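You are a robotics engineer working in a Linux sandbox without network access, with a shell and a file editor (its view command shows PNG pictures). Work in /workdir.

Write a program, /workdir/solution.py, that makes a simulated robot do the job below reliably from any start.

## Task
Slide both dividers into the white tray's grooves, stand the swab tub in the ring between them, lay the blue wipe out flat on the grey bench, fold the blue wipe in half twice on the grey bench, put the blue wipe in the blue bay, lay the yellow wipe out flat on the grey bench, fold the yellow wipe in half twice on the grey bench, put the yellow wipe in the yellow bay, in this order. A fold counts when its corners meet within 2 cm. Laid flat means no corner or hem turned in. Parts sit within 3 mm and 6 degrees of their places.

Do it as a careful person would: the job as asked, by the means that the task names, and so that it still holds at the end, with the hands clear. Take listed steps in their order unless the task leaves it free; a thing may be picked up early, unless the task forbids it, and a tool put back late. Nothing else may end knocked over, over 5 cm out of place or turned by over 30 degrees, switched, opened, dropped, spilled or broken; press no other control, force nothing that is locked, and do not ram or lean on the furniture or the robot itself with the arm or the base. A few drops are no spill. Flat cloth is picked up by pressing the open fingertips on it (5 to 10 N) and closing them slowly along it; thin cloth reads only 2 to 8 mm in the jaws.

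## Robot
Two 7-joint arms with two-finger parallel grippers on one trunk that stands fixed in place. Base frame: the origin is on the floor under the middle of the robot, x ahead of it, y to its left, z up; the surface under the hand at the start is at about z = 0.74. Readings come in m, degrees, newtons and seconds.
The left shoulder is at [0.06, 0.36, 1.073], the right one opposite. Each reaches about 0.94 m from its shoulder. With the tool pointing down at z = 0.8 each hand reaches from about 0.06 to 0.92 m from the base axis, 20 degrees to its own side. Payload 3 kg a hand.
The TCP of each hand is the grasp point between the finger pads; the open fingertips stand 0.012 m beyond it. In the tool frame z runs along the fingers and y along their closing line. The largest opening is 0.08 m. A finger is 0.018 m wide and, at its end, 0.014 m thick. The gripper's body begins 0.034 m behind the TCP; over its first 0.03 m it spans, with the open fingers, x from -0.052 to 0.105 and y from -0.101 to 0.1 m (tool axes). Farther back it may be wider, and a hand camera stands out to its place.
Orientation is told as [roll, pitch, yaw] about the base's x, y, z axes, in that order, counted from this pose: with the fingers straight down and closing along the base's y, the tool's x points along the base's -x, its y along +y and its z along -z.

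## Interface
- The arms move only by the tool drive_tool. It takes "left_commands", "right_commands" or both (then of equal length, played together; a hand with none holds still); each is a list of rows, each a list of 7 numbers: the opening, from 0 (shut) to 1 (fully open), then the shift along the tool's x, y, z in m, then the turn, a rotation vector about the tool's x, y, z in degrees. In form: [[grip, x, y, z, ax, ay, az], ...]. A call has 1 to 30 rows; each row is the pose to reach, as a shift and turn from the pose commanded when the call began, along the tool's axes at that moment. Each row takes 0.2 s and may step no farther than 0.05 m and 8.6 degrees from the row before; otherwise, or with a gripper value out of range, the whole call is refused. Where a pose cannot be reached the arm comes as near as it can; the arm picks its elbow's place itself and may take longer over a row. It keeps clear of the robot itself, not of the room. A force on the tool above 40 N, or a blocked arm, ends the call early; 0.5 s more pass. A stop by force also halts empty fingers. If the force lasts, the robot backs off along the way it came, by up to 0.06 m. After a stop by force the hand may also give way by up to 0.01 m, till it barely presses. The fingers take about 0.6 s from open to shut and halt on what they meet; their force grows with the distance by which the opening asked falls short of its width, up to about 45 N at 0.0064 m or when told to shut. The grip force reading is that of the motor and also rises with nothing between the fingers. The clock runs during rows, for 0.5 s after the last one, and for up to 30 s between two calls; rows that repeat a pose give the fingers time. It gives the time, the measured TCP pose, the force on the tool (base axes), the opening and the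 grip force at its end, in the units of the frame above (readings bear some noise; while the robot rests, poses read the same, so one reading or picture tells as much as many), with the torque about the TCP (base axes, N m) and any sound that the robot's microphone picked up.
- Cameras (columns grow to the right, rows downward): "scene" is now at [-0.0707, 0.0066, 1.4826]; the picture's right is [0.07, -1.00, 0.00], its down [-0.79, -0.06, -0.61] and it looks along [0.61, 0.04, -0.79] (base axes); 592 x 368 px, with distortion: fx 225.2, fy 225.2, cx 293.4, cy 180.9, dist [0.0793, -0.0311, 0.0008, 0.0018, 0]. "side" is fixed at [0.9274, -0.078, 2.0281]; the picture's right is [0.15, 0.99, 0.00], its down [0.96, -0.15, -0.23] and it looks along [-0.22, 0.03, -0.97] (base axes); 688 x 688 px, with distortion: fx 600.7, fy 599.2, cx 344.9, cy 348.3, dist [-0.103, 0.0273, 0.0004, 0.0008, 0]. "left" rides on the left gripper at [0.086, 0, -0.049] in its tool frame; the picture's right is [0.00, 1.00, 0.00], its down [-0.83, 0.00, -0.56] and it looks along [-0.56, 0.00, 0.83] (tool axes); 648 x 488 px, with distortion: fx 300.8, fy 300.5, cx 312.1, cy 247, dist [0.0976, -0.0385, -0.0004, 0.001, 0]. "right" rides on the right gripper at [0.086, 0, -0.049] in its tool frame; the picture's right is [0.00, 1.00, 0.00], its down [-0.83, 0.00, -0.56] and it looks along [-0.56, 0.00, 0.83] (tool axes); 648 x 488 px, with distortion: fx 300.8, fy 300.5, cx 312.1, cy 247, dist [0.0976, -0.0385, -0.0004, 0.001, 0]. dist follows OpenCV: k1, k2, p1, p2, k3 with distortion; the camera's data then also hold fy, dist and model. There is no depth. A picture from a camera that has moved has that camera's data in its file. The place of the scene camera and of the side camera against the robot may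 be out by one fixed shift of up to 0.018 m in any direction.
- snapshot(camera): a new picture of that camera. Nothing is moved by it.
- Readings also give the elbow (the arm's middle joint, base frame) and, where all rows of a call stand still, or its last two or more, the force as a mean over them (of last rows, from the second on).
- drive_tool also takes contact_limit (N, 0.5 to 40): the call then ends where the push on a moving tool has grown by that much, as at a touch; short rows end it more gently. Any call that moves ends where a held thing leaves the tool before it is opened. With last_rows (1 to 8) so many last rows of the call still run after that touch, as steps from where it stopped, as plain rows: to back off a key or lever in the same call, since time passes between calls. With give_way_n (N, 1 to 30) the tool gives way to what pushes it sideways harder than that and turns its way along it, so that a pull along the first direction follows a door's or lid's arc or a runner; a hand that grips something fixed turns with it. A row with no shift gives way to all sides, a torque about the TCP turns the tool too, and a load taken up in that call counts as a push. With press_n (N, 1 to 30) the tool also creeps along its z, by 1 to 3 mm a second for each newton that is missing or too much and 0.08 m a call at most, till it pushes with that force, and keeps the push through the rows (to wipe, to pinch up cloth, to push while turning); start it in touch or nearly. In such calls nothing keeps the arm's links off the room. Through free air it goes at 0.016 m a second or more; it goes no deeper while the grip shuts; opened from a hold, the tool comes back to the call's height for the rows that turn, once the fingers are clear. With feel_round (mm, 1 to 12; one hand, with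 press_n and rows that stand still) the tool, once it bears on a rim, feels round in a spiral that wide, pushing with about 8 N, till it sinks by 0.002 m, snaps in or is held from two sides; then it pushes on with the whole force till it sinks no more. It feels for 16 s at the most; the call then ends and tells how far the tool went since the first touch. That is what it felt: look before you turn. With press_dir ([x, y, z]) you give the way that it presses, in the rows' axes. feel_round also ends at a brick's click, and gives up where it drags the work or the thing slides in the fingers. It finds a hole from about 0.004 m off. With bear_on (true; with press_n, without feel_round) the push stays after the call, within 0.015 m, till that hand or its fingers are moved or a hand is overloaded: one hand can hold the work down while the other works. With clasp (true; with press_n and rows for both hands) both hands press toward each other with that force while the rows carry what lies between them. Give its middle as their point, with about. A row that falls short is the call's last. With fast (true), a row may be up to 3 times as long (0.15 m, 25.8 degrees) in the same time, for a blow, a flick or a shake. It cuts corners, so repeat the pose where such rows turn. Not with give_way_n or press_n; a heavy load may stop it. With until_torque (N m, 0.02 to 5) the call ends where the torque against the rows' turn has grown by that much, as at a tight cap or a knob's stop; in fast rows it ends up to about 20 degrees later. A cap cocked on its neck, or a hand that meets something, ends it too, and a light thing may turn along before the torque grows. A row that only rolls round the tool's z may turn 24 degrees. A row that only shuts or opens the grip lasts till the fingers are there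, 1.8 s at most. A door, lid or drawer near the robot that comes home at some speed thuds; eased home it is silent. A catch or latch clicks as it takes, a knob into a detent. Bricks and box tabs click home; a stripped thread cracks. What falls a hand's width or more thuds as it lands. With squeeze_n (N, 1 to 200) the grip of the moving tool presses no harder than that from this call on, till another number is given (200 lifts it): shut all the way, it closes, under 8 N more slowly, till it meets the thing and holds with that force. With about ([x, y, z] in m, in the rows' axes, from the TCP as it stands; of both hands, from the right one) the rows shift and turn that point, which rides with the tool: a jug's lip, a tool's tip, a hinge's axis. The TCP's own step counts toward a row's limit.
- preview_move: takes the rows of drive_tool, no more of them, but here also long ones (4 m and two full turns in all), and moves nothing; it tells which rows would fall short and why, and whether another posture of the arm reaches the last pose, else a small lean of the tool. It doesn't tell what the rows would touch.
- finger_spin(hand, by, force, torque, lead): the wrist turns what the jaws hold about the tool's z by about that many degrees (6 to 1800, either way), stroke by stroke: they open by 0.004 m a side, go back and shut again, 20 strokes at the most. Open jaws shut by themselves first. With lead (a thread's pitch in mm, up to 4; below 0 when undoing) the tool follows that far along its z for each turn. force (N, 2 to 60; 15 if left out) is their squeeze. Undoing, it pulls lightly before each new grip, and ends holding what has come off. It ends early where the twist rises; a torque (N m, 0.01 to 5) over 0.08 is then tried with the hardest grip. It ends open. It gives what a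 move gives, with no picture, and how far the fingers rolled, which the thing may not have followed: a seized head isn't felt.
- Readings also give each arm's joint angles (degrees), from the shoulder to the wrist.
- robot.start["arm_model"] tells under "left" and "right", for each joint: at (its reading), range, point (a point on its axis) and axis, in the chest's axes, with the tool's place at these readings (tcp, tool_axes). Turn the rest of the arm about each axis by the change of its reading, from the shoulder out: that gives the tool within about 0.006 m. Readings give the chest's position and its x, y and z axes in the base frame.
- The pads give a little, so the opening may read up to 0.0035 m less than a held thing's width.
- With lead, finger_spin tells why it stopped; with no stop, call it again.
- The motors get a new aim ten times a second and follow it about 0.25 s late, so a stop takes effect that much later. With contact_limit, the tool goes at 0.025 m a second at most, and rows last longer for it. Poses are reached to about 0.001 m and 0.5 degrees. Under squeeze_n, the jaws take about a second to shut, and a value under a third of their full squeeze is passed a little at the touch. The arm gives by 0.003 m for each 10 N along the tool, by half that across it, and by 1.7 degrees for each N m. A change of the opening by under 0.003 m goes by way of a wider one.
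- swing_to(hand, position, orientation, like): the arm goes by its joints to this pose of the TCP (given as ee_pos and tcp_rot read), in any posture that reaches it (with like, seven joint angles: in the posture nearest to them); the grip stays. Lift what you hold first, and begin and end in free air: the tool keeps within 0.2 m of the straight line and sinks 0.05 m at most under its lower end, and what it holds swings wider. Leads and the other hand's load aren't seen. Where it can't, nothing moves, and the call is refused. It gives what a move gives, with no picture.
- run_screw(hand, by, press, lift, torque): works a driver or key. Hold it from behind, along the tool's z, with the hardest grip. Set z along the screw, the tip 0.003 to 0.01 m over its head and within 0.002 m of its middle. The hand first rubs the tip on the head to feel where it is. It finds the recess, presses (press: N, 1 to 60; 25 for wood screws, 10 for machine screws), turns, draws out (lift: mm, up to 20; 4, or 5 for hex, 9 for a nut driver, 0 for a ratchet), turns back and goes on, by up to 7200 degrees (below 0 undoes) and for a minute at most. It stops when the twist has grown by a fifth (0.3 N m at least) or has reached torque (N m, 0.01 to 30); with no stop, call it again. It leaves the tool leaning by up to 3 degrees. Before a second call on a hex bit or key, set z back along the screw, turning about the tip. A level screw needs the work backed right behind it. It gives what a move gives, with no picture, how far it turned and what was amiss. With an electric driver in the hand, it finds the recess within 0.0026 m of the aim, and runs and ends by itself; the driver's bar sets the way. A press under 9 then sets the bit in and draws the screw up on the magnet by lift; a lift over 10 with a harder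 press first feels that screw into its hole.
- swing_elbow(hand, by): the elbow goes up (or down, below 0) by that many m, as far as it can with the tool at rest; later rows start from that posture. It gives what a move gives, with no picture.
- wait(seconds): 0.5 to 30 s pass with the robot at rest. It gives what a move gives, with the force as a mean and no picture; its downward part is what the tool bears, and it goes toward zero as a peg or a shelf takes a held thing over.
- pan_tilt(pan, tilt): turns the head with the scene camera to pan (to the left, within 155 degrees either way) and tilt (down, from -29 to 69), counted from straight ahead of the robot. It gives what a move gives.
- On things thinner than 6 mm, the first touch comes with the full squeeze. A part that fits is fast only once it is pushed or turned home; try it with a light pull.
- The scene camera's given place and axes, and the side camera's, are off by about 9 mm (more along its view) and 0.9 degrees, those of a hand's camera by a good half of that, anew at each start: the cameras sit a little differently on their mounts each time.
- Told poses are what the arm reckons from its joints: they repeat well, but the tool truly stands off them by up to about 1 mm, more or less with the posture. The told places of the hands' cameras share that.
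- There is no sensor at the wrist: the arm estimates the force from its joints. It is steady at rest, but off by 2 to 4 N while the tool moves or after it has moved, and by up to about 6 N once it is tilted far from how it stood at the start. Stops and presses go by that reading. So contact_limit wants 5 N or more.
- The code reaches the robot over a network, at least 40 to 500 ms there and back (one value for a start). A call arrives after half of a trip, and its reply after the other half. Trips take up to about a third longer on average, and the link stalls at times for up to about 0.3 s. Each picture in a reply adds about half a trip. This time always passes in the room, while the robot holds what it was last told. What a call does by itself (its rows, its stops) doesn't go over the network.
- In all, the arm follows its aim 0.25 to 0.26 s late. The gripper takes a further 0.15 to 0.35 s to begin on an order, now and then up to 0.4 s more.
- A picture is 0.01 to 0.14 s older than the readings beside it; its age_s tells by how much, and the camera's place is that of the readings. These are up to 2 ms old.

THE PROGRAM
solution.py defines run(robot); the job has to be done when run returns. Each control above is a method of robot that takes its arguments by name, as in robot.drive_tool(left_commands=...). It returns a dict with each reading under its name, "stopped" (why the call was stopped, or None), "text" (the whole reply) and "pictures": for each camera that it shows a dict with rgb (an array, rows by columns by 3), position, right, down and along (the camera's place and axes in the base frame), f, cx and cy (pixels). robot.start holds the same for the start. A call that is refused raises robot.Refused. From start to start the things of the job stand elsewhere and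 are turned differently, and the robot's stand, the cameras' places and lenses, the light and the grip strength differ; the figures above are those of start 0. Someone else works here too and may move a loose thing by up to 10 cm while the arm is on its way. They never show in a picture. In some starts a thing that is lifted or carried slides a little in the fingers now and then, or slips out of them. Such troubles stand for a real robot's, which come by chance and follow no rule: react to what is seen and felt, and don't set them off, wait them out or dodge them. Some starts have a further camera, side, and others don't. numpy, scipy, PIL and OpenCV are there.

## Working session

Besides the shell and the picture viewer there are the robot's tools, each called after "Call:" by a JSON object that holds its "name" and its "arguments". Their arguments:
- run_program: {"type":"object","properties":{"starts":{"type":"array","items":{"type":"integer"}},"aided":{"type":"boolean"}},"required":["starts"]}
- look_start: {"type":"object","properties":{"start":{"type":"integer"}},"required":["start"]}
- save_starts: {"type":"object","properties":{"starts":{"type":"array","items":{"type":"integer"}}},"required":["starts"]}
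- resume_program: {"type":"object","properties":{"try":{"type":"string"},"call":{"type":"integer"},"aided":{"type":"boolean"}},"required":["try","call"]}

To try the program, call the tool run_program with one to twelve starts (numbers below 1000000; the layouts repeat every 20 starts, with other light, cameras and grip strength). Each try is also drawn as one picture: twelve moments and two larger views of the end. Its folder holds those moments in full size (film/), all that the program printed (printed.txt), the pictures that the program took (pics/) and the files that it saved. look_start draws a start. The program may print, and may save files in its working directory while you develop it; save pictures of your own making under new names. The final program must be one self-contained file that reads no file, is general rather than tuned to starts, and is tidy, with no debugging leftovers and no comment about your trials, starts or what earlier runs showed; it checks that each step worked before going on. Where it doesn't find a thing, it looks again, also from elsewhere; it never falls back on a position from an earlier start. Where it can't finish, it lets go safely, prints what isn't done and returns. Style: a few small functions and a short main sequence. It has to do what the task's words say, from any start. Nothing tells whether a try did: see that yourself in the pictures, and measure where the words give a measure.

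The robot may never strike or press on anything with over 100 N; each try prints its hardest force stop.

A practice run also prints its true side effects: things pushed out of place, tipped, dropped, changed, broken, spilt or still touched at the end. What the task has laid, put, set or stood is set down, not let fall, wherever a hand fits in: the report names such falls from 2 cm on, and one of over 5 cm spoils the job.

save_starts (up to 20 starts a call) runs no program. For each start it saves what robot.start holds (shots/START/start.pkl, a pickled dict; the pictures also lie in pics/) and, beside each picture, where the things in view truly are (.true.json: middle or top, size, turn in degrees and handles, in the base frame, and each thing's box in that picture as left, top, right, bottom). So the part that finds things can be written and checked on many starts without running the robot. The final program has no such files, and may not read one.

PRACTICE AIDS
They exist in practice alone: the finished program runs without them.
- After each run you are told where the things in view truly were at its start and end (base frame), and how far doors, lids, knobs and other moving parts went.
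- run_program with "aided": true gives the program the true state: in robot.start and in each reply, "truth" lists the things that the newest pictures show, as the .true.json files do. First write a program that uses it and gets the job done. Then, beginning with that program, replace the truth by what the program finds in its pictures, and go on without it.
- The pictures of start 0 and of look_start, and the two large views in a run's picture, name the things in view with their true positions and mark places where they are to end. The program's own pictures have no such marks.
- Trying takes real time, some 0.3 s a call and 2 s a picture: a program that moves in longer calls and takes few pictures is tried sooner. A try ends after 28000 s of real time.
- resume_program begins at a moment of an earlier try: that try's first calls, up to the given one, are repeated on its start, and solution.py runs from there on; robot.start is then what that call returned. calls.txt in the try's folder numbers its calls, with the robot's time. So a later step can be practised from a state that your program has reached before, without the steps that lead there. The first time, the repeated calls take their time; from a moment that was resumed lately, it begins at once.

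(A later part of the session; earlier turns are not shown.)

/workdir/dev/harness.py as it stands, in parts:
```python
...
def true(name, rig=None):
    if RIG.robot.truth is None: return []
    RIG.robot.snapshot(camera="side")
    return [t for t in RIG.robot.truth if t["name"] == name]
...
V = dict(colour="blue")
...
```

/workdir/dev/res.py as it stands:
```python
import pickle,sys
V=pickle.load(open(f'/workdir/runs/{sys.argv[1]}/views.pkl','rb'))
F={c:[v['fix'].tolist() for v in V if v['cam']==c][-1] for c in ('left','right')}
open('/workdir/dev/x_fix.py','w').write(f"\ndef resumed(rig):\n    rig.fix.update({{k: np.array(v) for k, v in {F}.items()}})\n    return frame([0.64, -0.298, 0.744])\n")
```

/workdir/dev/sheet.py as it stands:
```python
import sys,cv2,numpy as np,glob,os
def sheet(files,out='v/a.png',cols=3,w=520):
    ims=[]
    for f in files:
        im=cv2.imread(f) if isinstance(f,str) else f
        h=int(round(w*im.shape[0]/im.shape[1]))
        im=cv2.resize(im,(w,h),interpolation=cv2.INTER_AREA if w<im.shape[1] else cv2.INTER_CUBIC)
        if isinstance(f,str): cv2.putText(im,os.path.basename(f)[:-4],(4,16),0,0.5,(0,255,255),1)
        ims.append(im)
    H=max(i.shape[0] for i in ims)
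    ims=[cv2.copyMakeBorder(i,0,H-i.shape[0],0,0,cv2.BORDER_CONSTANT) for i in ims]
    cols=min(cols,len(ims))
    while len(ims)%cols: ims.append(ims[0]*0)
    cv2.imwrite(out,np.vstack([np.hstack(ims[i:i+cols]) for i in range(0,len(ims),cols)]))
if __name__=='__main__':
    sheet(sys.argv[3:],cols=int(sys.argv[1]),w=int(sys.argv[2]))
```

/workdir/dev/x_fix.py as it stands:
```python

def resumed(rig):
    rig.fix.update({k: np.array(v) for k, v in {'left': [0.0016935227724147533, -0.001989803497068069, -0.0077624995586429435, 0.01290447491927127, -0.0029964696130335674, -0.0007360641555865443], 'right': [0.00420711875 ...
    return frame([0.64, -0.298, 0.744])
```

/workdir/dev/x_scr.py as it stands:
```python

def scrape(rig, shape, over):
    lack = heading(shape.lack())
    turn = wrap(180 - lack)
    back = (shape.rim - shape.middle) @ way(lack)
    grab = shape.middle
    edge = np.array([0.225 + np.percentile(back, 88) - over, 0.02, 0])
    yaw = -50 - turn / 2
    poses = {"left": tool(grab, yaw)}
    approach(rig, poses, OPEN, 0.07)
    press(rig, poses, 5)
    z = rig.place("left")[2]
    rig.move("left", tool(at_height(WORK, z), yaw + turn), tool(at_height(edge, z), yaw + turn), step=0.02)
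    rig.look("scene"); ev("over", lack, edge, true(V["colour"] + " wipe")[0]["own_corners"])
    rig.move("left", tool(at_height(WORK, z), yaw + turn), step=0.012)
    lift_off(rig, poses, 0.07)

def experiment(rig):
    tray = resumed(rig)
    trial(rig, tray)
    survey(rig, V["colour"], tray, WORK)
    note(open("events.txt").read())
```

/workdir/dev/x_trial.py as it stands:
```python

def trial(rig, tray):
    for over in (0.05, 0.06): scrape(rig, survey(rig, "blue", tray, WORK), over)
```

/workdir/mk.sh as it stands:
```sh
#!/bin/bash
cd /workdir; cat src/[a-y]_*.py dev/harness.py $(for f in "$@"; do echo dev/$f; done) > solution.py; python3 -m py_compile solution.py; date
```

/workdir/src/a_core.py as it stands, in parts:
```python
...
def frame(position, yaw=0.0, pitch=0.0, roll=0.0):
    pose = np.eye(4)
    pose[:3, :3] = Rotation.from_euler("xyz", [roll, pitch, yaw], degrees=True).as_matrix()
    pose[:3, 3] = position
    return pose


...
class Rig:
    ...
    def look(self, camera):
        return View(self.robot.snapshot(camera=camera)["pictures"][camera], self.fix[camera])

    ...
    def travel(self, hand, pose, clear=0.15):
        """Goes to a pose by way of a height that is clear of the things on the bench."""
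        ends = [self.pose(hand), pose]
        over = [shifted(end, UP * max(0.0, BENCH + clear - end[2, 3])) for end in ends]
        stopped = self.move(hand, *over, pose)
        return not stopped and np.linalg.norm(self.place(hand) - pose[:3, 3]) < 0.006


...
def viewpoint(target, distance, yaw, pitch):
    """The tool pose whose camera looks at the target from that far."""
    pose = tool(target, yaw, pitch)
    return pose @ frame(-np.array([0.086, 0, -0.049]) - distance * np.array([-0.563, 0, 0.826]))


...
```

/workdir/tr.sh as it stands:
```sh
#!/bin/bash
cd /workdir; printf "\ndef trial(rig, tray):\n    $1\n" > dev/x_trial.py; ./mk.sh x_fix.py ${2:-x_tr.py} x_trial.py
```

Call:
{"name": "resume_program", "arguments": {"try": "024_start31", "call": 147, "aided": true}}

```text
start 31: the program ran to its end; ended at 340 s after 24 calls; force stops 1, the hardest at 40 N; side effects: none; picture: runs/029_start31/film.png
truly, at the start (base frame, m): red divider middle [0.777, -0.239, 0.774], turned -99.0 degrees; red divider middle [0.82, -0.246, 0.774], turned -99.0 degrees; swab tub middle [0.68, -0.018, 0.785], turned -155.0 degrees; blue wipe middle [0.658, 0.434, 0.758], its own corners [[0.607, 0.449, 0.741], [0.624, 0.37, 0.752], [0.66, 0.337, 0.741], [0.749, 0.493, 0.748]], 31% lying open; grey bench top [0.62, 0.052, 0.74], turned -90.0 degrees; blue bay top [0.64, -0.187, 0.744], turned 180.0 degrees; yellow wipe middle [0.818, 0.146, 0.757], its own corners [[0.858, 0.11, 0.741], [0.862, 0.23, 0.762], [0.766, 0.225, 0.743], [0.803, 0.032, 0.747]], 34% lying open; yellow bay top [0.64, -0.409, 0.744], turned 180.0 degrees; white tray middle [0.64, -0.298, 0.762], turned 180.0 degrees; black slotted rest middle [0.799, -0.243,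 0.75], turned -99.0 degrees
truly, at the end (base frame, m): red divider middle [0.639, -0.327, 0.772], turned 180.0 degrees; red divider middle [0.639, -0.269, 0.772], turned -180.0 degrees; swab tub middle [0.64, -0.298, 0.789], turned 142.0 degrees; blue wipe middle [0.398, 0.01, 0.742], its own corners [[0.431, 0.181, 0.742], [0.23, 0.043, 0.741], [0.361, -0.16, 0.749], [0.566, -0.025, 0.744]], 99% lying open; grey bench top [0.62, 0.052, 0.74], turned -90.0 degrees; blue bay top [0.64, -0.187, 0.744], turned 180.0 degrees; yellow wipe middle [0.818, 0.146, 0.757], its own corners [[0.858, 0.11, 0.741], [0.862, 0.23, 0.762], [0.766, 0.225, 0.743], [0.803, 0.032, 0.747]], 34% lying open; yellow bay top [0.639, -0.409, 0.744], turned 180.0 degrees; white tray middle [0.639, -0.298, 0.762], turned 180.0 degrees; black slotted rest middle [0.799, -0.242, 0.75], turned -99.0 degrees
  see#0 t301 share 0.91 [0.1, 0.3, 0.5, 0.3] true 0.9 [234,201,246,244,339,314] 0.76
over 81.2278084646059 [284.2,20.0,0.0] [[0.192, 0.124, 0.751], [0.225, -0.06, 0.668], [0.365, -0.131, 0.747], [0.421, 0.108, 0.744]]
  see#3 t321 share 0.98 [0.4, 0.1, 0.1, 0.3] true 0.98 [241,243,246,245,347,342] 0.749
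over -135.3662084462827 [292.0,20.0,0.0] [[0.326, 0.189, 0.742], [0.223, 0.048, 0.653], [0.258, -0.151, 0.749], [0.46, -0.014, 0.744]]
  see#6 t339 share 0.99 [0.5, 0.1, 0.1, 0.3] true 0.99 [244,242,246,246,348,343] 0.749

real 54 elbows [0.2327, -0.3609]
```

```bash
cd /workdir && python3 dev/res.py 024_start20; ./tr.sh 'for over in (0.05, 0.06): scrape(rig, survey(rig, "blue", tray, WORK), over)' x_scr.py
```

```text
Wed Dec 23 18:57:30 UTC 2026
```

Call:
{"name": "resume_program", "arguments": {"try": "024_start20", "call": 145, "aided": true}}

```text
start 20: the program ran to its end; ended at 295 s after 24 calls; force stops 0; side effects: none; picture: runs/030_start20/film.png
truly, at the start (base frame, m): red divider middle [0.792, -0.351, 0.774], turned -83.0 degrees; red divider middle [0.836, -0.346, 0.774], turned -83.0 degrees; swab tub middle [0.794, -0.056, 0.785], turned -125.0 degrees; blue wipe middle [0.674, 0.419, 0.758], its own corners [[0.61, 0.477, 0.741], [0.614, 0.39, 0.741], [0.664, 0.314, 0.741], [0.759, 0.481, 0.745]], 32% lying open; grey bench top [0.62, 0.052, 0.74], turned -90.0 degrees; blue bay top [0.64, -0.187, 0.744], turned 180.0 degrees; yellow wipe middle [0.702, 0.123, 0.755], its own corners [[0.743, 0.063, 0.741], [0.78, 0.173, 0.764], [0.65, 0.233, 0.741], [0.632, 0.016, 0.745]], 43% lying open; yellow bay top [0.64, -0.409, 0.744], turned 180.0 degrees; white tray middle [0.64, -0.298, 0.762], turned 180.0 degrees; black slotted rest middle [0.814, -0.349, 0.75], turned -83.0 degrees
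truly, at the end (base frame, m): red divider middle [0.64, -0.327, 0.772], turned 180.0 degrees; red divider middle [0.639, -0.269, 0.772], turned -180.0 degrees; swab tub middle [0.639, -0.299, 0.789], turned 174.0 degrees; blue wipe middle [0.392, 0.001, 0.743], its own corners [[0.396, 0.169, 0.748], [0.256, -0.016, 0.742], [0.373, -0.169, 0.747], [0.559, -0.008, 0.749]], 87% lying open; grey bench top [0.62, 0.052, 0.74], turned -90.0 degrees; blue bay top [0.64, -0.187, 0.744], turned 180.0 degrees; yellow wipe middle [0.702, 0.123, 0.755], its own corners [[0.743, 0.063, 0.741], [0.78, 0.173, 0.764], [0.65, 0.233, 0.741], [0.632, 0.016, 0.745]], 43% lying open; yellow bay top [0.64, -0.409, 0.744], turned 180.0 degrees; white tray middle [0.64, -0.298, 0.762], turned 180.0 degrees; black slotted rest middle [0.814, -0.349, 0.75], turned -83.0 degrees
  see#0 t265 share 0.86 [0.3, 0.2, 0.7, 0.7] true 0.86 [230,191,245,239,338,299] 0.76
over 80.90794545083195 [291.0,20.0,0.0] [[0.295, 0.185, 0.747], [0.219, 0.002, 0.694], [0.272, -0.153, 0.751], [0.454, 0.007, 0.749]]
  see#3 t282 share 0.86 [0.7, 1.0, 0.2, 0.4] true 0.86 [230,192,245,239,338,300] 0.76
over 179.53356295403304 [280.6,20.0,0.0] [[0.28, 0.179, 0.748], [0.22, -0.009, 0.673], [0.26, -0.157, 0.745], [0.443, 0.004, 0.749]]
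  see#6 t295 share 0.87 [0.8, 0.2, 0.2, 0.6] true 0.87 [232,193,246,241,339,303] 0.76

real 43 elbows [0.2361, -0.364]
```

```bash
cd /workdir; python3 dev/sheet.py 3 480 $(ls runs/029_start31/pics/*left.png runs/030_start20/pics/*left.png | grep -v /000_)
```

```text
(no output)
```

View /workdir/v/a.png

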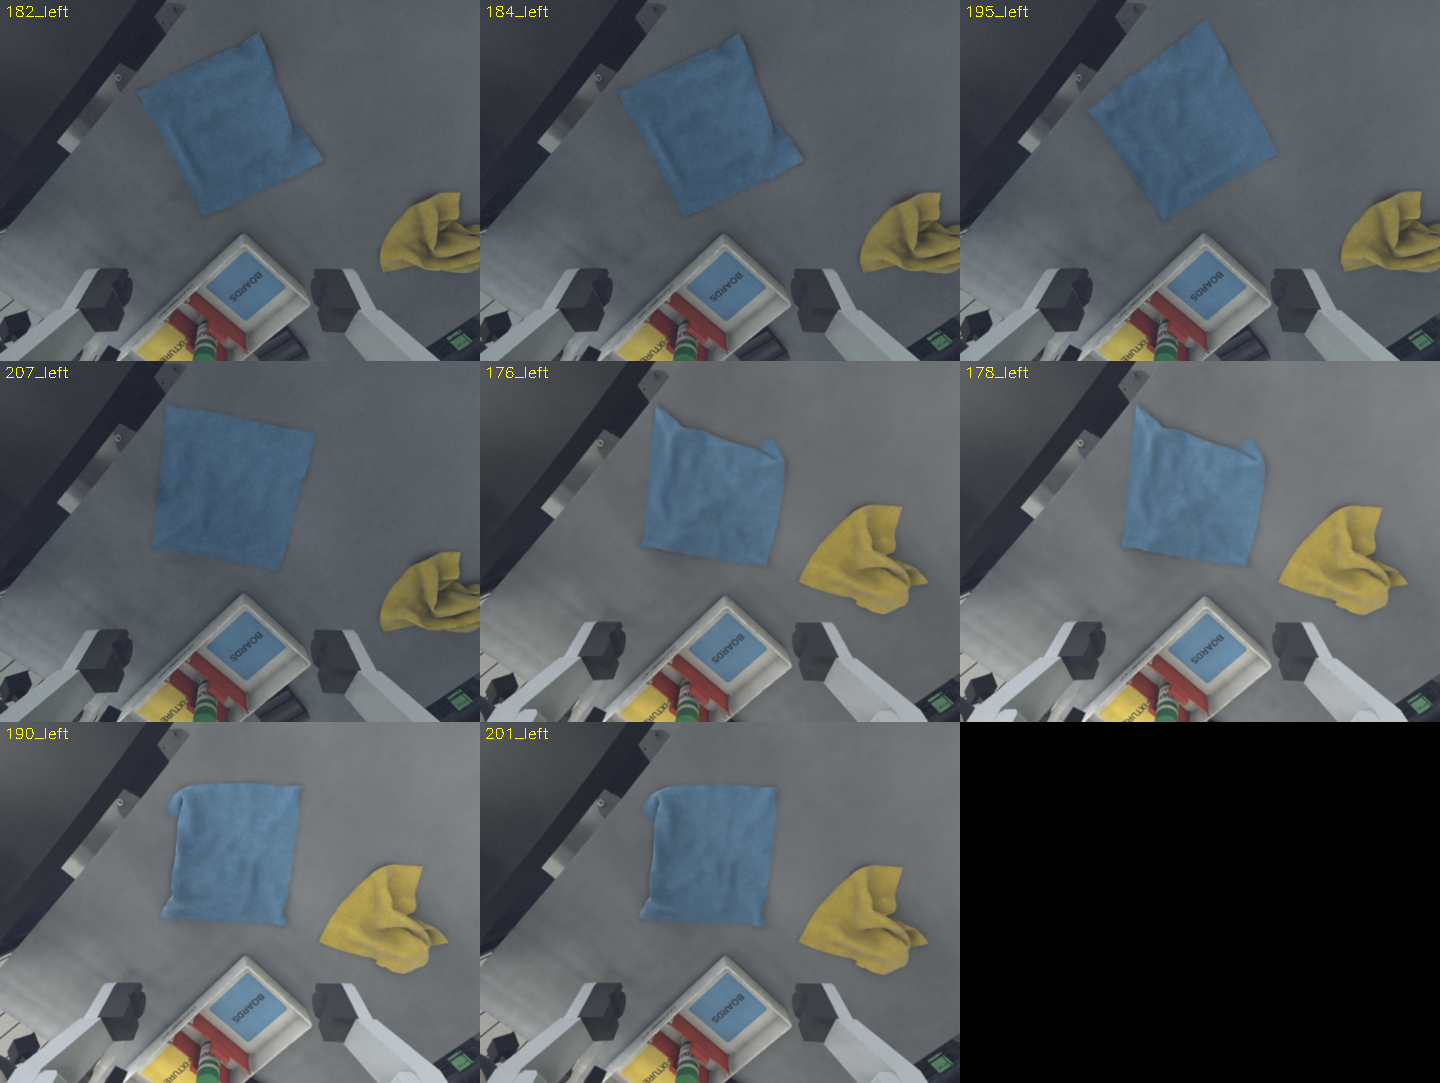

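```bash
cd /workdir && sed -i 's/def scrape(rig, shape, over):/def scrape(rig, shape, over, lack=None):/; s/    lack = heading(shape.lack())/    lack = lack or heading(shape.lack())/' dev/x_scr.py && cat >> dev/x_scr.py <<'E'

def closeup(rig, k):
    c = np.array(true(V["colour"] + " wipe")[0]["own_corners"])[k]
    for yaw, pitch in ((-90, 0), (-10, 0)):
        rig.travel("left", viewpoint(c, 0.16, yaw, pitch) @ frame([-0.04, 0, 0]), 0.06)
        rig.look("left")
E
./tr.sh 'closeup(rig, 1); scrape(rig, survey(rig, "blue", tray, WORK), 0.07, 108); closeup(rig, 1)' x_scr.py
```

```text
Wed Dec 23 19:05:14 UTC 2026
```

Call:
{"name": "resume_program", "arguments": {"try": "024_start20", "call": 145, "aided": true}}

```text
start 20: the program ran to its end; ended at 296 s after 23 calls; force stops 0; side effects: none; picture: runs/031_start20/film.png
truly, at the start (base frame, m): red divider middle [0.792, -0.351, 0.774], turned -83.0 degrees; red divider middle [0.836, -0.346, 0.774], turned -83.0 degrees; swab tub middle [0.794, -0.056, 0.785], turned -125.0 degrees; blue wipe middle [0.674, 0.419, 0.758], its own corners [[0.61, 0.477, 0.741], [0.614, 0.39, 0.741], [0.664, 0.314, 0.741], [0.759, 0.481, 0.745]], 32% lying open; grey bench top [0.62, 0.052, 0.74], turned -90.0 degrees; blue bay top [0.64, -0.187, 0.744], turned 180.0 degrees; yellow wipe middle [0.702, 0.123, 0.755], its own corners [[0.743, 0.063, 0.741], [0.78, 0.173, 0.764], [0.65, 0.233, 0.741], [0.632, 0.016, 0.745]], 43% lying open; yellow bay top [0.64, -0.409, 0.744], turned 180.0 degrees; white tray middle [0.64, -0.298, 0.762], turned 180.0 degrees; black slotted rest middle [0.814, -0.349, 0.75], turned -83.0 degrees
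truly, at the end (base frame, m): red divider middle [0.64, -0.327, 0.772], turned 180.0 degrees; red divider middle [0.639, -0.269, 0.772], turned -180.0 degrees; swab tub middle [0.639, -0.299, 0.789], turned 174.0 degrees; blue wipe middle [0.387, 0.008, 0.742], its own corners [[0.464, 0.158, 0.748], [0.234, 0.084, 0.742], [0.308, -0.145, 0.75], [0.538, -0.069, 0.749]], 97% lying open; grey bench top [0.62, 0.052, 0.74], turned -90.0 degrees; blue bay top [0.64, -0.187, 0.744], turned 180.0 degrees; yellow wipe middle [0.702, 0.123, 0.755], its own corners [[0.743, 0.063, 0.741], [0.78, 0.173, 0.764], [0.65, 0.233, 0.741], [0.632, 0.016, 0.745]], 43% lying open; yellow bay top [0.64, -0.409, 0.744], turned 180.0 degrees; white tray middle [0.64, -0.298, 0.762], turned 180.0 degrees; black slotted rest middle [0.814, -0.349, 0.75], turned -83.0 degrees
  see#3 t273 share 0.86 [0.2, 0.2, 0.6, 0.6] true 0.86 [230,191,245,239,338,299] 0.76
over 108 [258.8,20.0,0.0] [[0.327, 0.169, 0.748], [0.196, 0.091, 0.623], [0.214, -0.134, 0.692], [0.4, -0.057, 0.749]]
  see#9 t296 share 0.97 [0.7, 0.2, 0.2, 0.4] true 0.97 [242,241,242,239,341,340] 0.75

real 40 elbows [0.2731, -0.364]
```

```bash
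cd /workdir; python3 dev/sheet.py 3 560 $(ls runs/031_start20/pics/*left.png | grep -v /000_ | tail -6)
```

```text
(no output)
```

View /workdir/v/a.png

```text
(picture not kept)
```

```bash
cd /workdir; grep -h -B1 '!!' runs/024_start*/log.txt runs/029_start31/log.txt | grep -v "^--" | sed 's/ ey[^!]*\]//g' | cut -c1-230 | grep -B1 "40 N" | grep -v "^--" | head -70; grep -h -o '!! .\{0,70\}' runs/024_start*/log.txt | sed 's/[0-9.]\+/N/g' | sort | uniq -c | sort -rn
```

```text
[228] t399.2  l:[0.3239,0.1305,0.7539][0.0,-0.1,-73.0] F[-1.6,-1.7,4.2] w0.0399
[229] t402.4  l:[0.3245,0.1312,0.7541][0.1,-0.1,-72.9] F[-0.3,-0.3,1.7] w0.0027  !! stopped in row 3 (left hand): the force on the tool passed its limit at 40 N (the readings are from after the stop); the commanded pose is now the
[230] t403.9  l:[0.3248,0.131,0.7536][0.3,-0.2,-73.0] F[-4.8,3.5,39.2] w0.0021  !! stopped in row 1 (left hand): the force on the tool passed its limit at 40 N (the readings are from after the stop); the commanded pose is now the 
[92] t144.9  l:[0.4199,0.2798,0.7532][0.1,0.0,-121.5] F[-1.6,0.0,14.7] w0.08
[93] t146.7  l:[0.4203,0.2801,0.7535][0.0,-0.1,-121.5] F[0.3,-0.7,1.9] w0.08  !! stopped in row 1 (left hand): the force on the tool passed its limit at 40 N (the readings are from after the stop); the commanded pose is now the me
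[250] t462.8  l:[0.4758,0.0784,0.7534][0.0,-0.2,-45.2] F[-0.8,0.2,4.2] w0.0
[251] t464.1  l:[0.4758,0.0783,0.7536][0.0,-0.2,-45.2] F[0.3,-0.6,0.9] w0.0  !! stopped in row 1 (right hand): the force on the tool passed its limit at 40 N (the readings are from after the stop); the commanded pose is now the me
[353] t771.2  l:[0.5057,0.0039,0.7726][-0.2,-0.2,18.4] F[-1.0,0.3,2.2] w0.0799
[354] t773.3  l:[0.5046,0.0064,0.7521][0.0,-0.2,18.4] F[-0.8,0.2,1.1] w0.0799  !! stopped in row 5 (left hand): the force on the tool passed its limit at 40 N (the readings are from after the stop); the commanded pose is now the m
[356] t776.7  l:[0.4666,-0.0066,0.7523][0.0,-0.2,18.3] F[4.1,1.2,2.2] w0.0799
[357] t778.0  l:[0.4681,-0.0062,0.7522][0.1,0.0,18.3] F[1.0,1.4,1.1] w0.0799  !! stopped in row 2 (left hand): the force on the tool passed its limit at 40 N (the readings are from after the stop); the commanded pose is now the me
[94] t166.6  l:[0.3344,0.1161,0.7535][0.1,-0.2,-71.9] F[-7.2,5.1,31.2] w0.04
[95] t167.7  l:[0.3343,0.1157,0.7541][0.1,-0.2,-71.9] F[-0.2,-0.8,2.2] w0.03  !! stopped in row 1 (left hand): the force on the tool passed its limit at 40 N (the readings are from after the stop); the commanded pose is now the me
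[271] t511.4  l:[0.3755,0.111,0.7534][0.1,-0.2,-94.5] F[-5.5,5.2,30.7] w0.0399
[272] t513.6  l:[0.3756,0.1112,0.7538][-0.1,-0.1,-94.4] F[-0.5,0.5,3.0] w0.0198  !! stopped in row 2 (left hand): the force on the tool passed its limit at 40 N (the readings are from after the stop); the commanded pose is now the
     31 !! stopped in row N (right hand): the force on the tool changed by as muc
     15 !! right hand out of reach, approached as far as the arm can: row N
      7 !! stopped in row N (left hand): the force on the tool passed its limit a
      5 !! stopped in row N (left hand): the force on the tool changed by as much
      2 !! stopped in row N (right hand): the held thing left the tool; the comma
      1 !! stopped in row N (right hand): the force on the tool passed its limit 
```

```bash
cd /workdir && for s in 21 28 30; do echo "=== $s"; grep -v snap runs/024_start$s/log.txt | sed 's/ ey[^!]*\]//g; s/ F\[[^]]*\]//' | cut -c1-150 | awk '/calib right/{on=1} /calib left/{exit} on' | awk -v s=$s 's==21&&NR>19&&NR<56 || s==28&&NR<24 || s==30&&NR>19&&NR<36'; done
```

```text
=== 21
[27] t38.1  r:[0.8647,-0.2388,0.8581][0.1,-19.8,-22.8] w0.0794
fit red [[0.8841, -0.2471, 0.746, -22.5673, 0.0, -0.0]] 0.69
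[29] t39.9  r:[0.8845,-0.2479,0.8013][0.1,-19.9,-22.3] w0.0616
[30] t41.7  r:[0.8843,-0.2477,0.8011][0.1,-19.9,-22.2] w0.0435
[31] t43.8  r:[0.884,-0.2472,0.8311][0.2,-20.0,-22.2] w0.0  !! stopped in row 4 (right hand): the held thing left the tool; the commanded pose is now 
[32] t44.7  r:[0.8842,-0.247,0.9009][0.2,-20.0,-22.2] w0.0
[33] t47.5  r:[0.6391,-0.2688,0.8739][0.0,-19.9,-89.5] w0.0
fit red [[0.6395, -0.2687, 0.8222, -89.9295, -0.0006, -0.0509]] 0.32
in hand change [ 0.0003 -0.      0.0034 -0.0281  0.0001  0.0431]
[35] t48.6  r:[0.6405,-0.2685,0.8438][0.0,-19.9,-89.4] w0.0
[37] t51.4 {'contact_limit': 10} r:[0.6398,-0.2684,0.7948][0.3,-19.9,-89.9] w0.0
depth short [-0.0001  0.0001 -0.0034]
[38] t52.8  r:[0.6398,-0.2685,0.7949][0.3,-19.8,-89.9] w0.0604
[39] t53.9  r:[0.6401,-0.2676,0.8948][0.3,-19.8,-89.9] w0.0604
[41] t58.1  r:[0.6748,-0.0978,1.0014][-0.1,-9.9,20.1] w0.08
fit green [[0.7812, -0.0537, 0.74, -0.0, 0.0, -0.0]] 0.65
[43] t61.0  r:[0.7774,-0.0544,0.8816][0.2,-5.1,22.9] w0.08
fit green [[0.7803, -0.0539, 0.74, -0.0, 0.0, -0.0]] 0.58
[45] t63.5  r:[0.7794,-0.0552,0.8204][-0.3,-4.9,23.0] w0.08
[46] t65.5  r:[0.7795,-0.0552,0.8205][-0.3,-4.9,23.0] w0.0403
[48] t67.6  r:[0.7353,-0.1353,0.9063][0.1,-5.2,3.4] w0.0  !! stopped in row 7 (right hand): the held thing left the tool; the commanded pose is now th
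[50] t70.3  r:[0.6387,-0.2957,0.8437][-0.2,-4.8,-36.9] w0.0
[52] t72.1 {'contact_limit': 7} r:[0.6388,-0.2972,0.8199][-0.4,-4.8,-36.8] w0.0
depth short [-0.0001 -0.0001 -0.0037]
[53] t73.5  r:[0.6388,-0.2973,0.8196][-0.7,-5.0,-36.8] w0.0602
[54] t74.6  r:[0.6384,-0.297,0.9194][-0.7,-5.0,-36.8] w0.0602
[55] t76.8  r:[0.6005,-0.4,0.9205][0.1,-0.3,0.1] w0.0602
[56] t78.4  r:[0.4585,-0.3597,0.8195][-0.1,0.2,9.6] w0.08
[57] t81.3  l:[0.6001,-0.1469,0.9428][0.1,0.0,-20.0] w0.08
[59] t84.4  l:[0.6005,-0.147,0.9434][0.1,-10.1,-85.2] w0.08
[61] t87.3  l:[0.6008,-0.1472,0.943][-0.1,-0.2,-149.9] w0.08
=== 28
calib right [ 0.0029 -0.0011 -0.0061 -0.009  -0.0036 -0.0078 -0.0481 -0.0146 -0.0011 -0.     -0.     -0.026 ] 0.995
[10] t14.8  r:[0.6927,-0.2987,0.9911][0.3,0.0,-0.1] w0.0801
fit red [[0.7904, -0.2544, 0.746, 3.4006, 0.0, 0.0], [0.8339, -0.2517, 0.746, 3.2776, 0.0, 0.0]] 0.78
[12] t17.2  r:[0.7898,-0.2546,0.8603][-0.2,0.4,3.4] w0.0801
fit red [[0.7898, -0.2545, 0.746, 3.4556, -0.0, 0.0], [0.8333, -0.2519, 0.746, 3.3883, -0.0, 0.0]] 0.78
[14] t19.2  r:[0.7904,-0.2544,0.801][-0.2,-0.1,3.4] w0.0621
[15] t20.9  r:[0.7903,-0.2545,0.801][-0.2,-0.2,3.4] w0.0435
[16] t22.4  r:[0.7904,-0.2545,0.8309][-0.2,-0.2,3.4] w0.0435
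[17] t23.4  r:[0.7899,-0.2544,0.9015][-0.2,-0.1,3.4] w0.0435
[18] t26.9  r:[0.6394,-0.3296,0.8724][0.0,0.0,-89.5] w0.0435
fit red [[0.6381, -0.3305, 0.8159, -88.9685, 0.1347, 0.2653]] 0.74
in hand change [ 0.0015 -0.0015 -0.0015  0.4755 -0.0635  0.0635]
[20] t28.1  r:[0.6389,-0.3281,0.8433][-0.1,0.0,-89.9] w0.0435
[22] t29.9 {'contact_limit': 10} r:[0.6398,-0.3287,0.8376][0.2,-0.5,-90.5] w0.0439  !! stopped in row 2 (right hand): the force on the tool changed by
depth short [ 0.0008 -0.0001  0.0397]
[23] t31.0  r:[0.6393,-0.3288,0.8377][-0.2,-0.5,-90.5] w0.0598
[24] t32.2  r:[0.6386,-0.329,0.9371][-0.2,-0.5,-90.5] w0.0598
[25] t35.7  r:[0.6934,-0.2986,0.9916][0.1,0.3,0.2] w0.0797
fit red [[0.8338, -0.2518, 0.746, 3.4359, -0.0, 0.0]] 0.74
[27] t38.2  r:[0.8287,-0.2518,0.8616][0.0,-5.1,3.7] w0.0797
fit red [[0.8336, -0.252, 0.746, 3.4999, -0.0, 0.0]] 0.63
[29] t40.1  r:[0.8338,-0.2519,0.8019][0.1,-5.1,3.2] w0.0619
[30] t41.9  r:[0.8335,-0.2517,0.8011][0.0,-5.1,3.2] w0.0435
=== 30
[27] t48.4  r:[0.8186,-0.2491,0.8608][0.2,0.0,2.0] w0.0795
fit red [[0.8185, -0.2486, 0.746, 2.0485, -0.0, -0.0]] 0.57
Traceback (most recent call last):
  File "solution.py", line 981, in run
    experiment(RIG)
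    ~~~~~~~~~~^^^^^
  File "solution.py", line 1067, in experiment
    tray = both_calibrated(rig, True)
  File "solution.py", line 1057, in both_calibrated
    insert_divider(rig, tray, GROOVES[1], 1)
    ~~~~~~~~~~~~~~^^^^^^^^^^^^^^^^^^^^^^^^^^
  File "solution.py", line 456, in insert_divider
    raise Failed("no divider")
<run_path>.Failed: no divider

~~~~~~~~~~~~^^^^^^^^^^^^^^^^^^^^^^^^^^
```

```bash
cd /workdir && grep -B2 "left the tool" runs/*/log.txt | grep -v "snap\|EV" | sed 's/ ey[^!]*\]//g; s/ F\[[^]]*\]//; s/runs.//; s/.log.txt//' | cut -c1-190; grep -l "depth short" runs/*/log.txt | sed 's/runs.//; s/.log.txt//' | paste -sd' '; grep -h "in hand change" runs/*/log.txt | cut -c16- | awk '{print}' | head -60 | paste - - -
```

```text
009_start7-[61] t147.8  l:[0.4411,0.1202,0.7576][0.0,-0.4,-0.4] w0.0047
009_start7-pinch  F [12.4] [10.6] z [0.7576] w [0.0047]
009_start7:[62] t149.2  l:[0.4405,0.108,0.786][0.0,-0.3,-0.4] w0.0  !! stopped in row 4 (left hand): the held thing left the tool; the commanded pose is now the measured one
--
016_start14-[49] t105.3  l:[0.3061,0.0708,0.7552][0.0,-0.2,-72.6] w0.0033
016_start14-[50] t107.9  l:[0.6006,0.1223,1.0093][-0.5,0.4,-45.3] w0.0036
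016_start14:[51] t109.7  l:[0.554,0.1356,0.9367][0.4,0.0,-44.5] w0.0027  !! stopped in row 6 (right hand): the held thing left the tool; the commanded pose is now the measured one
--
016_start3-[47] t96.6  l:[0.3375,0.1102,0.7538][0.3,-0.1,-71.4] w0.04
016_start3-[48] t104.3  l:[0.3379,0.1099,0.7538][0.3,-0.3,-71.6] w0.0029
016_start3:[49] t107.3  l:[0.6008,0.1323,1.0073][-0.1,0.2,-45.1] w0.0  !! stopped in row 10 (left hand): the held thing left the tool; the commanded pose is now the measured one
--
017_start2-[261] t608.1  l:[0.3655,0.1141,0.7545][0.3,-0.3,-95.1] w0.004
017_start2-[262] t611.8  l:[0.5984,0.107,1.0077][-0.3,0.2,-70.6] w0.004
017_start2:[263] t613.7 {'contact_limit': 6} l:[0.6013,0.1358,1.0081][0.1,0.5,-73.9] w0.004  !! stopped in row 1 (right hand): the held thing left the tool; the commanded pose is now the mea
--
017_start3-[215] t468.0  l:[0.323,0.1227,0.754][-0.2,0.1,-44.6] w0.04
017_start3-[216] t468.8  l:[0.3232,0.1226,0.7541][-0.2,0.1,-44.5] w0.04
017_start3:[217] t475.7  l:[0.3223,0.1218,0.7541][-0.6,-0.3,-44.7] w0.0106  !! stopped in row 3 (right hand): the held thing left the tool; the commanded pose is now the measured one
--
017_start4-[98] t211.7  l:[0.3517,0.0997,0.7539][0.4,-0.3,-77.9] w0.0032
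017_start4-[99] t215.3  l:[0.5998,0.1089,1.0092][-0.3,-0.5,-70.6] w0.0032
017_start4:[100] t216.7 {'contact_limit': 6} l:[0.6013,0.1293,1.0088][-0.3,0.2,-72.5] w0.0032  !! stopped in row 1 (right hand): the held thing left the tool; the commanded pose is now the m
--
017_start5-[24] t36.1  l:[0.6359,0.3353,0.755][-0.2,-0.2,11.3] w0.04
017_start5-[25] t48.1  l:[0.6361,0.3349,0.7549][-0.1,-0.2,11.4] w0.0083
017_start5:[26] t49.4  l:[0.6316,0.3042,0.7952][0.0,-0.3,1.1] w0.0  !! stopped in row 4 (left hand): the held thing left the tool; the commanded pose is now the measured one
--
024_start21-[29] t39.9  r:[0.8845,-0.2479,0.8013][0.1,-19.9,-22.3] w0.0616
024_start21-[30] t41.7  r:[0.8843,-0.2477,0.8011][0.1,-19.9,-22.2] w0.0435
024_start21:[31] t43.8  r:[0.884,-0.2472,0.8311][0.2,-20.0,-22.2] w0.0  !! stopped in row 4 (right hand): the held thing left the tool; the commanded pose is now the measured one
--
024_start21-[46] t65.5  r:[0.7795,-0.0552,0.8205][-0.3,-4.9,23.0] w0.0403
024_start21:[48] t67.6  r:[0.7353,-0.1353,0.9063][0.1,-5.2,3.4] w0.0  !! stopped in row 7 (right hand): the held thing left the tool; the commanded pose is now the measured one
004_start0 004_start12 004_start13 004_start17 024_start20 024_start21 024_start22 024_start23 024_start25 024_start26 024_start27 024_start28 024_start30 024_start31 024_start33 024_start36
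[ 0.0007 -0.0013 -0.0012  0.4883  0.1318  0.5873]	[ 0.0009 -0.0007 -0.0012  0.4986  0.7233  0.5669]	[ 0.0017 -0.0013 -0.0009 -0.0036  0.1319  0.5304]
[ 0.0016 -0.0006 -0.0009  0.6148  0.7426  0.3419]	[ 0.0006 -0.0004 -0.004  -0.1266 -0.0717 -0.3273]	[ 0.0009 -0.0015 -0.0014  0.4537  0.5637  0.3757]
[ 0.0023 -0.0007 -0.0118  0.9     0.5776  1.3854]	[ 0.0001 -0.0005 -0.0038  0.6214  1.3992  0.4444]	[ 0.0012 -0.0013 -0.0003  0.257   0.0876  0.3907]
[ 0.0008 -0.0009 -0.0005  0.5919  0.4393  0.442 ]	[-0.0009  0.0001 -0.0006  0.3356  0.5619  0.1721]	[ 0.0003 -0.      0.0034 -0.0281  0.0001  0.0431]
[-0.0004 -0.0001 -0.0008  0.5126 -0.4014  0.5976]	[-0.0009  0.0009 -0.0065  0.2872  0.3277  0.0761]	[ 0.0004 -0.0016 -0.0004  0.3474  0.2725  0.1417]
[ 0.0004 -0.0008 -0.009   0.2308  0.6251  0.435 ]	[-0.     -0.0013 -0.0015  0.4439  0.0325  0.2299]	[-0.0011 -0.0008 -0.0008  0.8489  0.4258  0.2176]
[-0.001  -0.0008 -0.0004  0.2681  0.2635  0.3615]	[-0.001  -0.0008 -0.002   0.4678  0.8376  0.281 ]	[-0.0014 -0.0001 -0.0004  0.4982  0.0026  0.6398]
[-0.0015  0.0002 -0.001   0.3633  0.8455  0.3483]	[ 0.0015 -0.0015 -0.0015  0.4755 -0.0635  0.0635]	[ 0.0013 -0.0008 -0.0013  0.3623  0.3162  0.2108]
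[-0.0005 -0.0004 -0.0012  0.5165  0.4971  0.3407]	[-0.0003 -0.0009  0.0002  0.1088  0.3709  0.2093]	[ 0.0011 -0.0001  0.0004  0.5137  0.7927  0.3809]
[-0.0007  0.0019 -0.0001  0.2772  0.2027  0.5166]	[-0.0002  0.0009 -0.0015  0.4067  0.7026  0.4148]	[-0.0002  0.0009 -0.0022  0.3411  0.0177  0.3611]
[-0.0005  0.0003 -0.0014  0.4513  0.5077  0.3024]		
```

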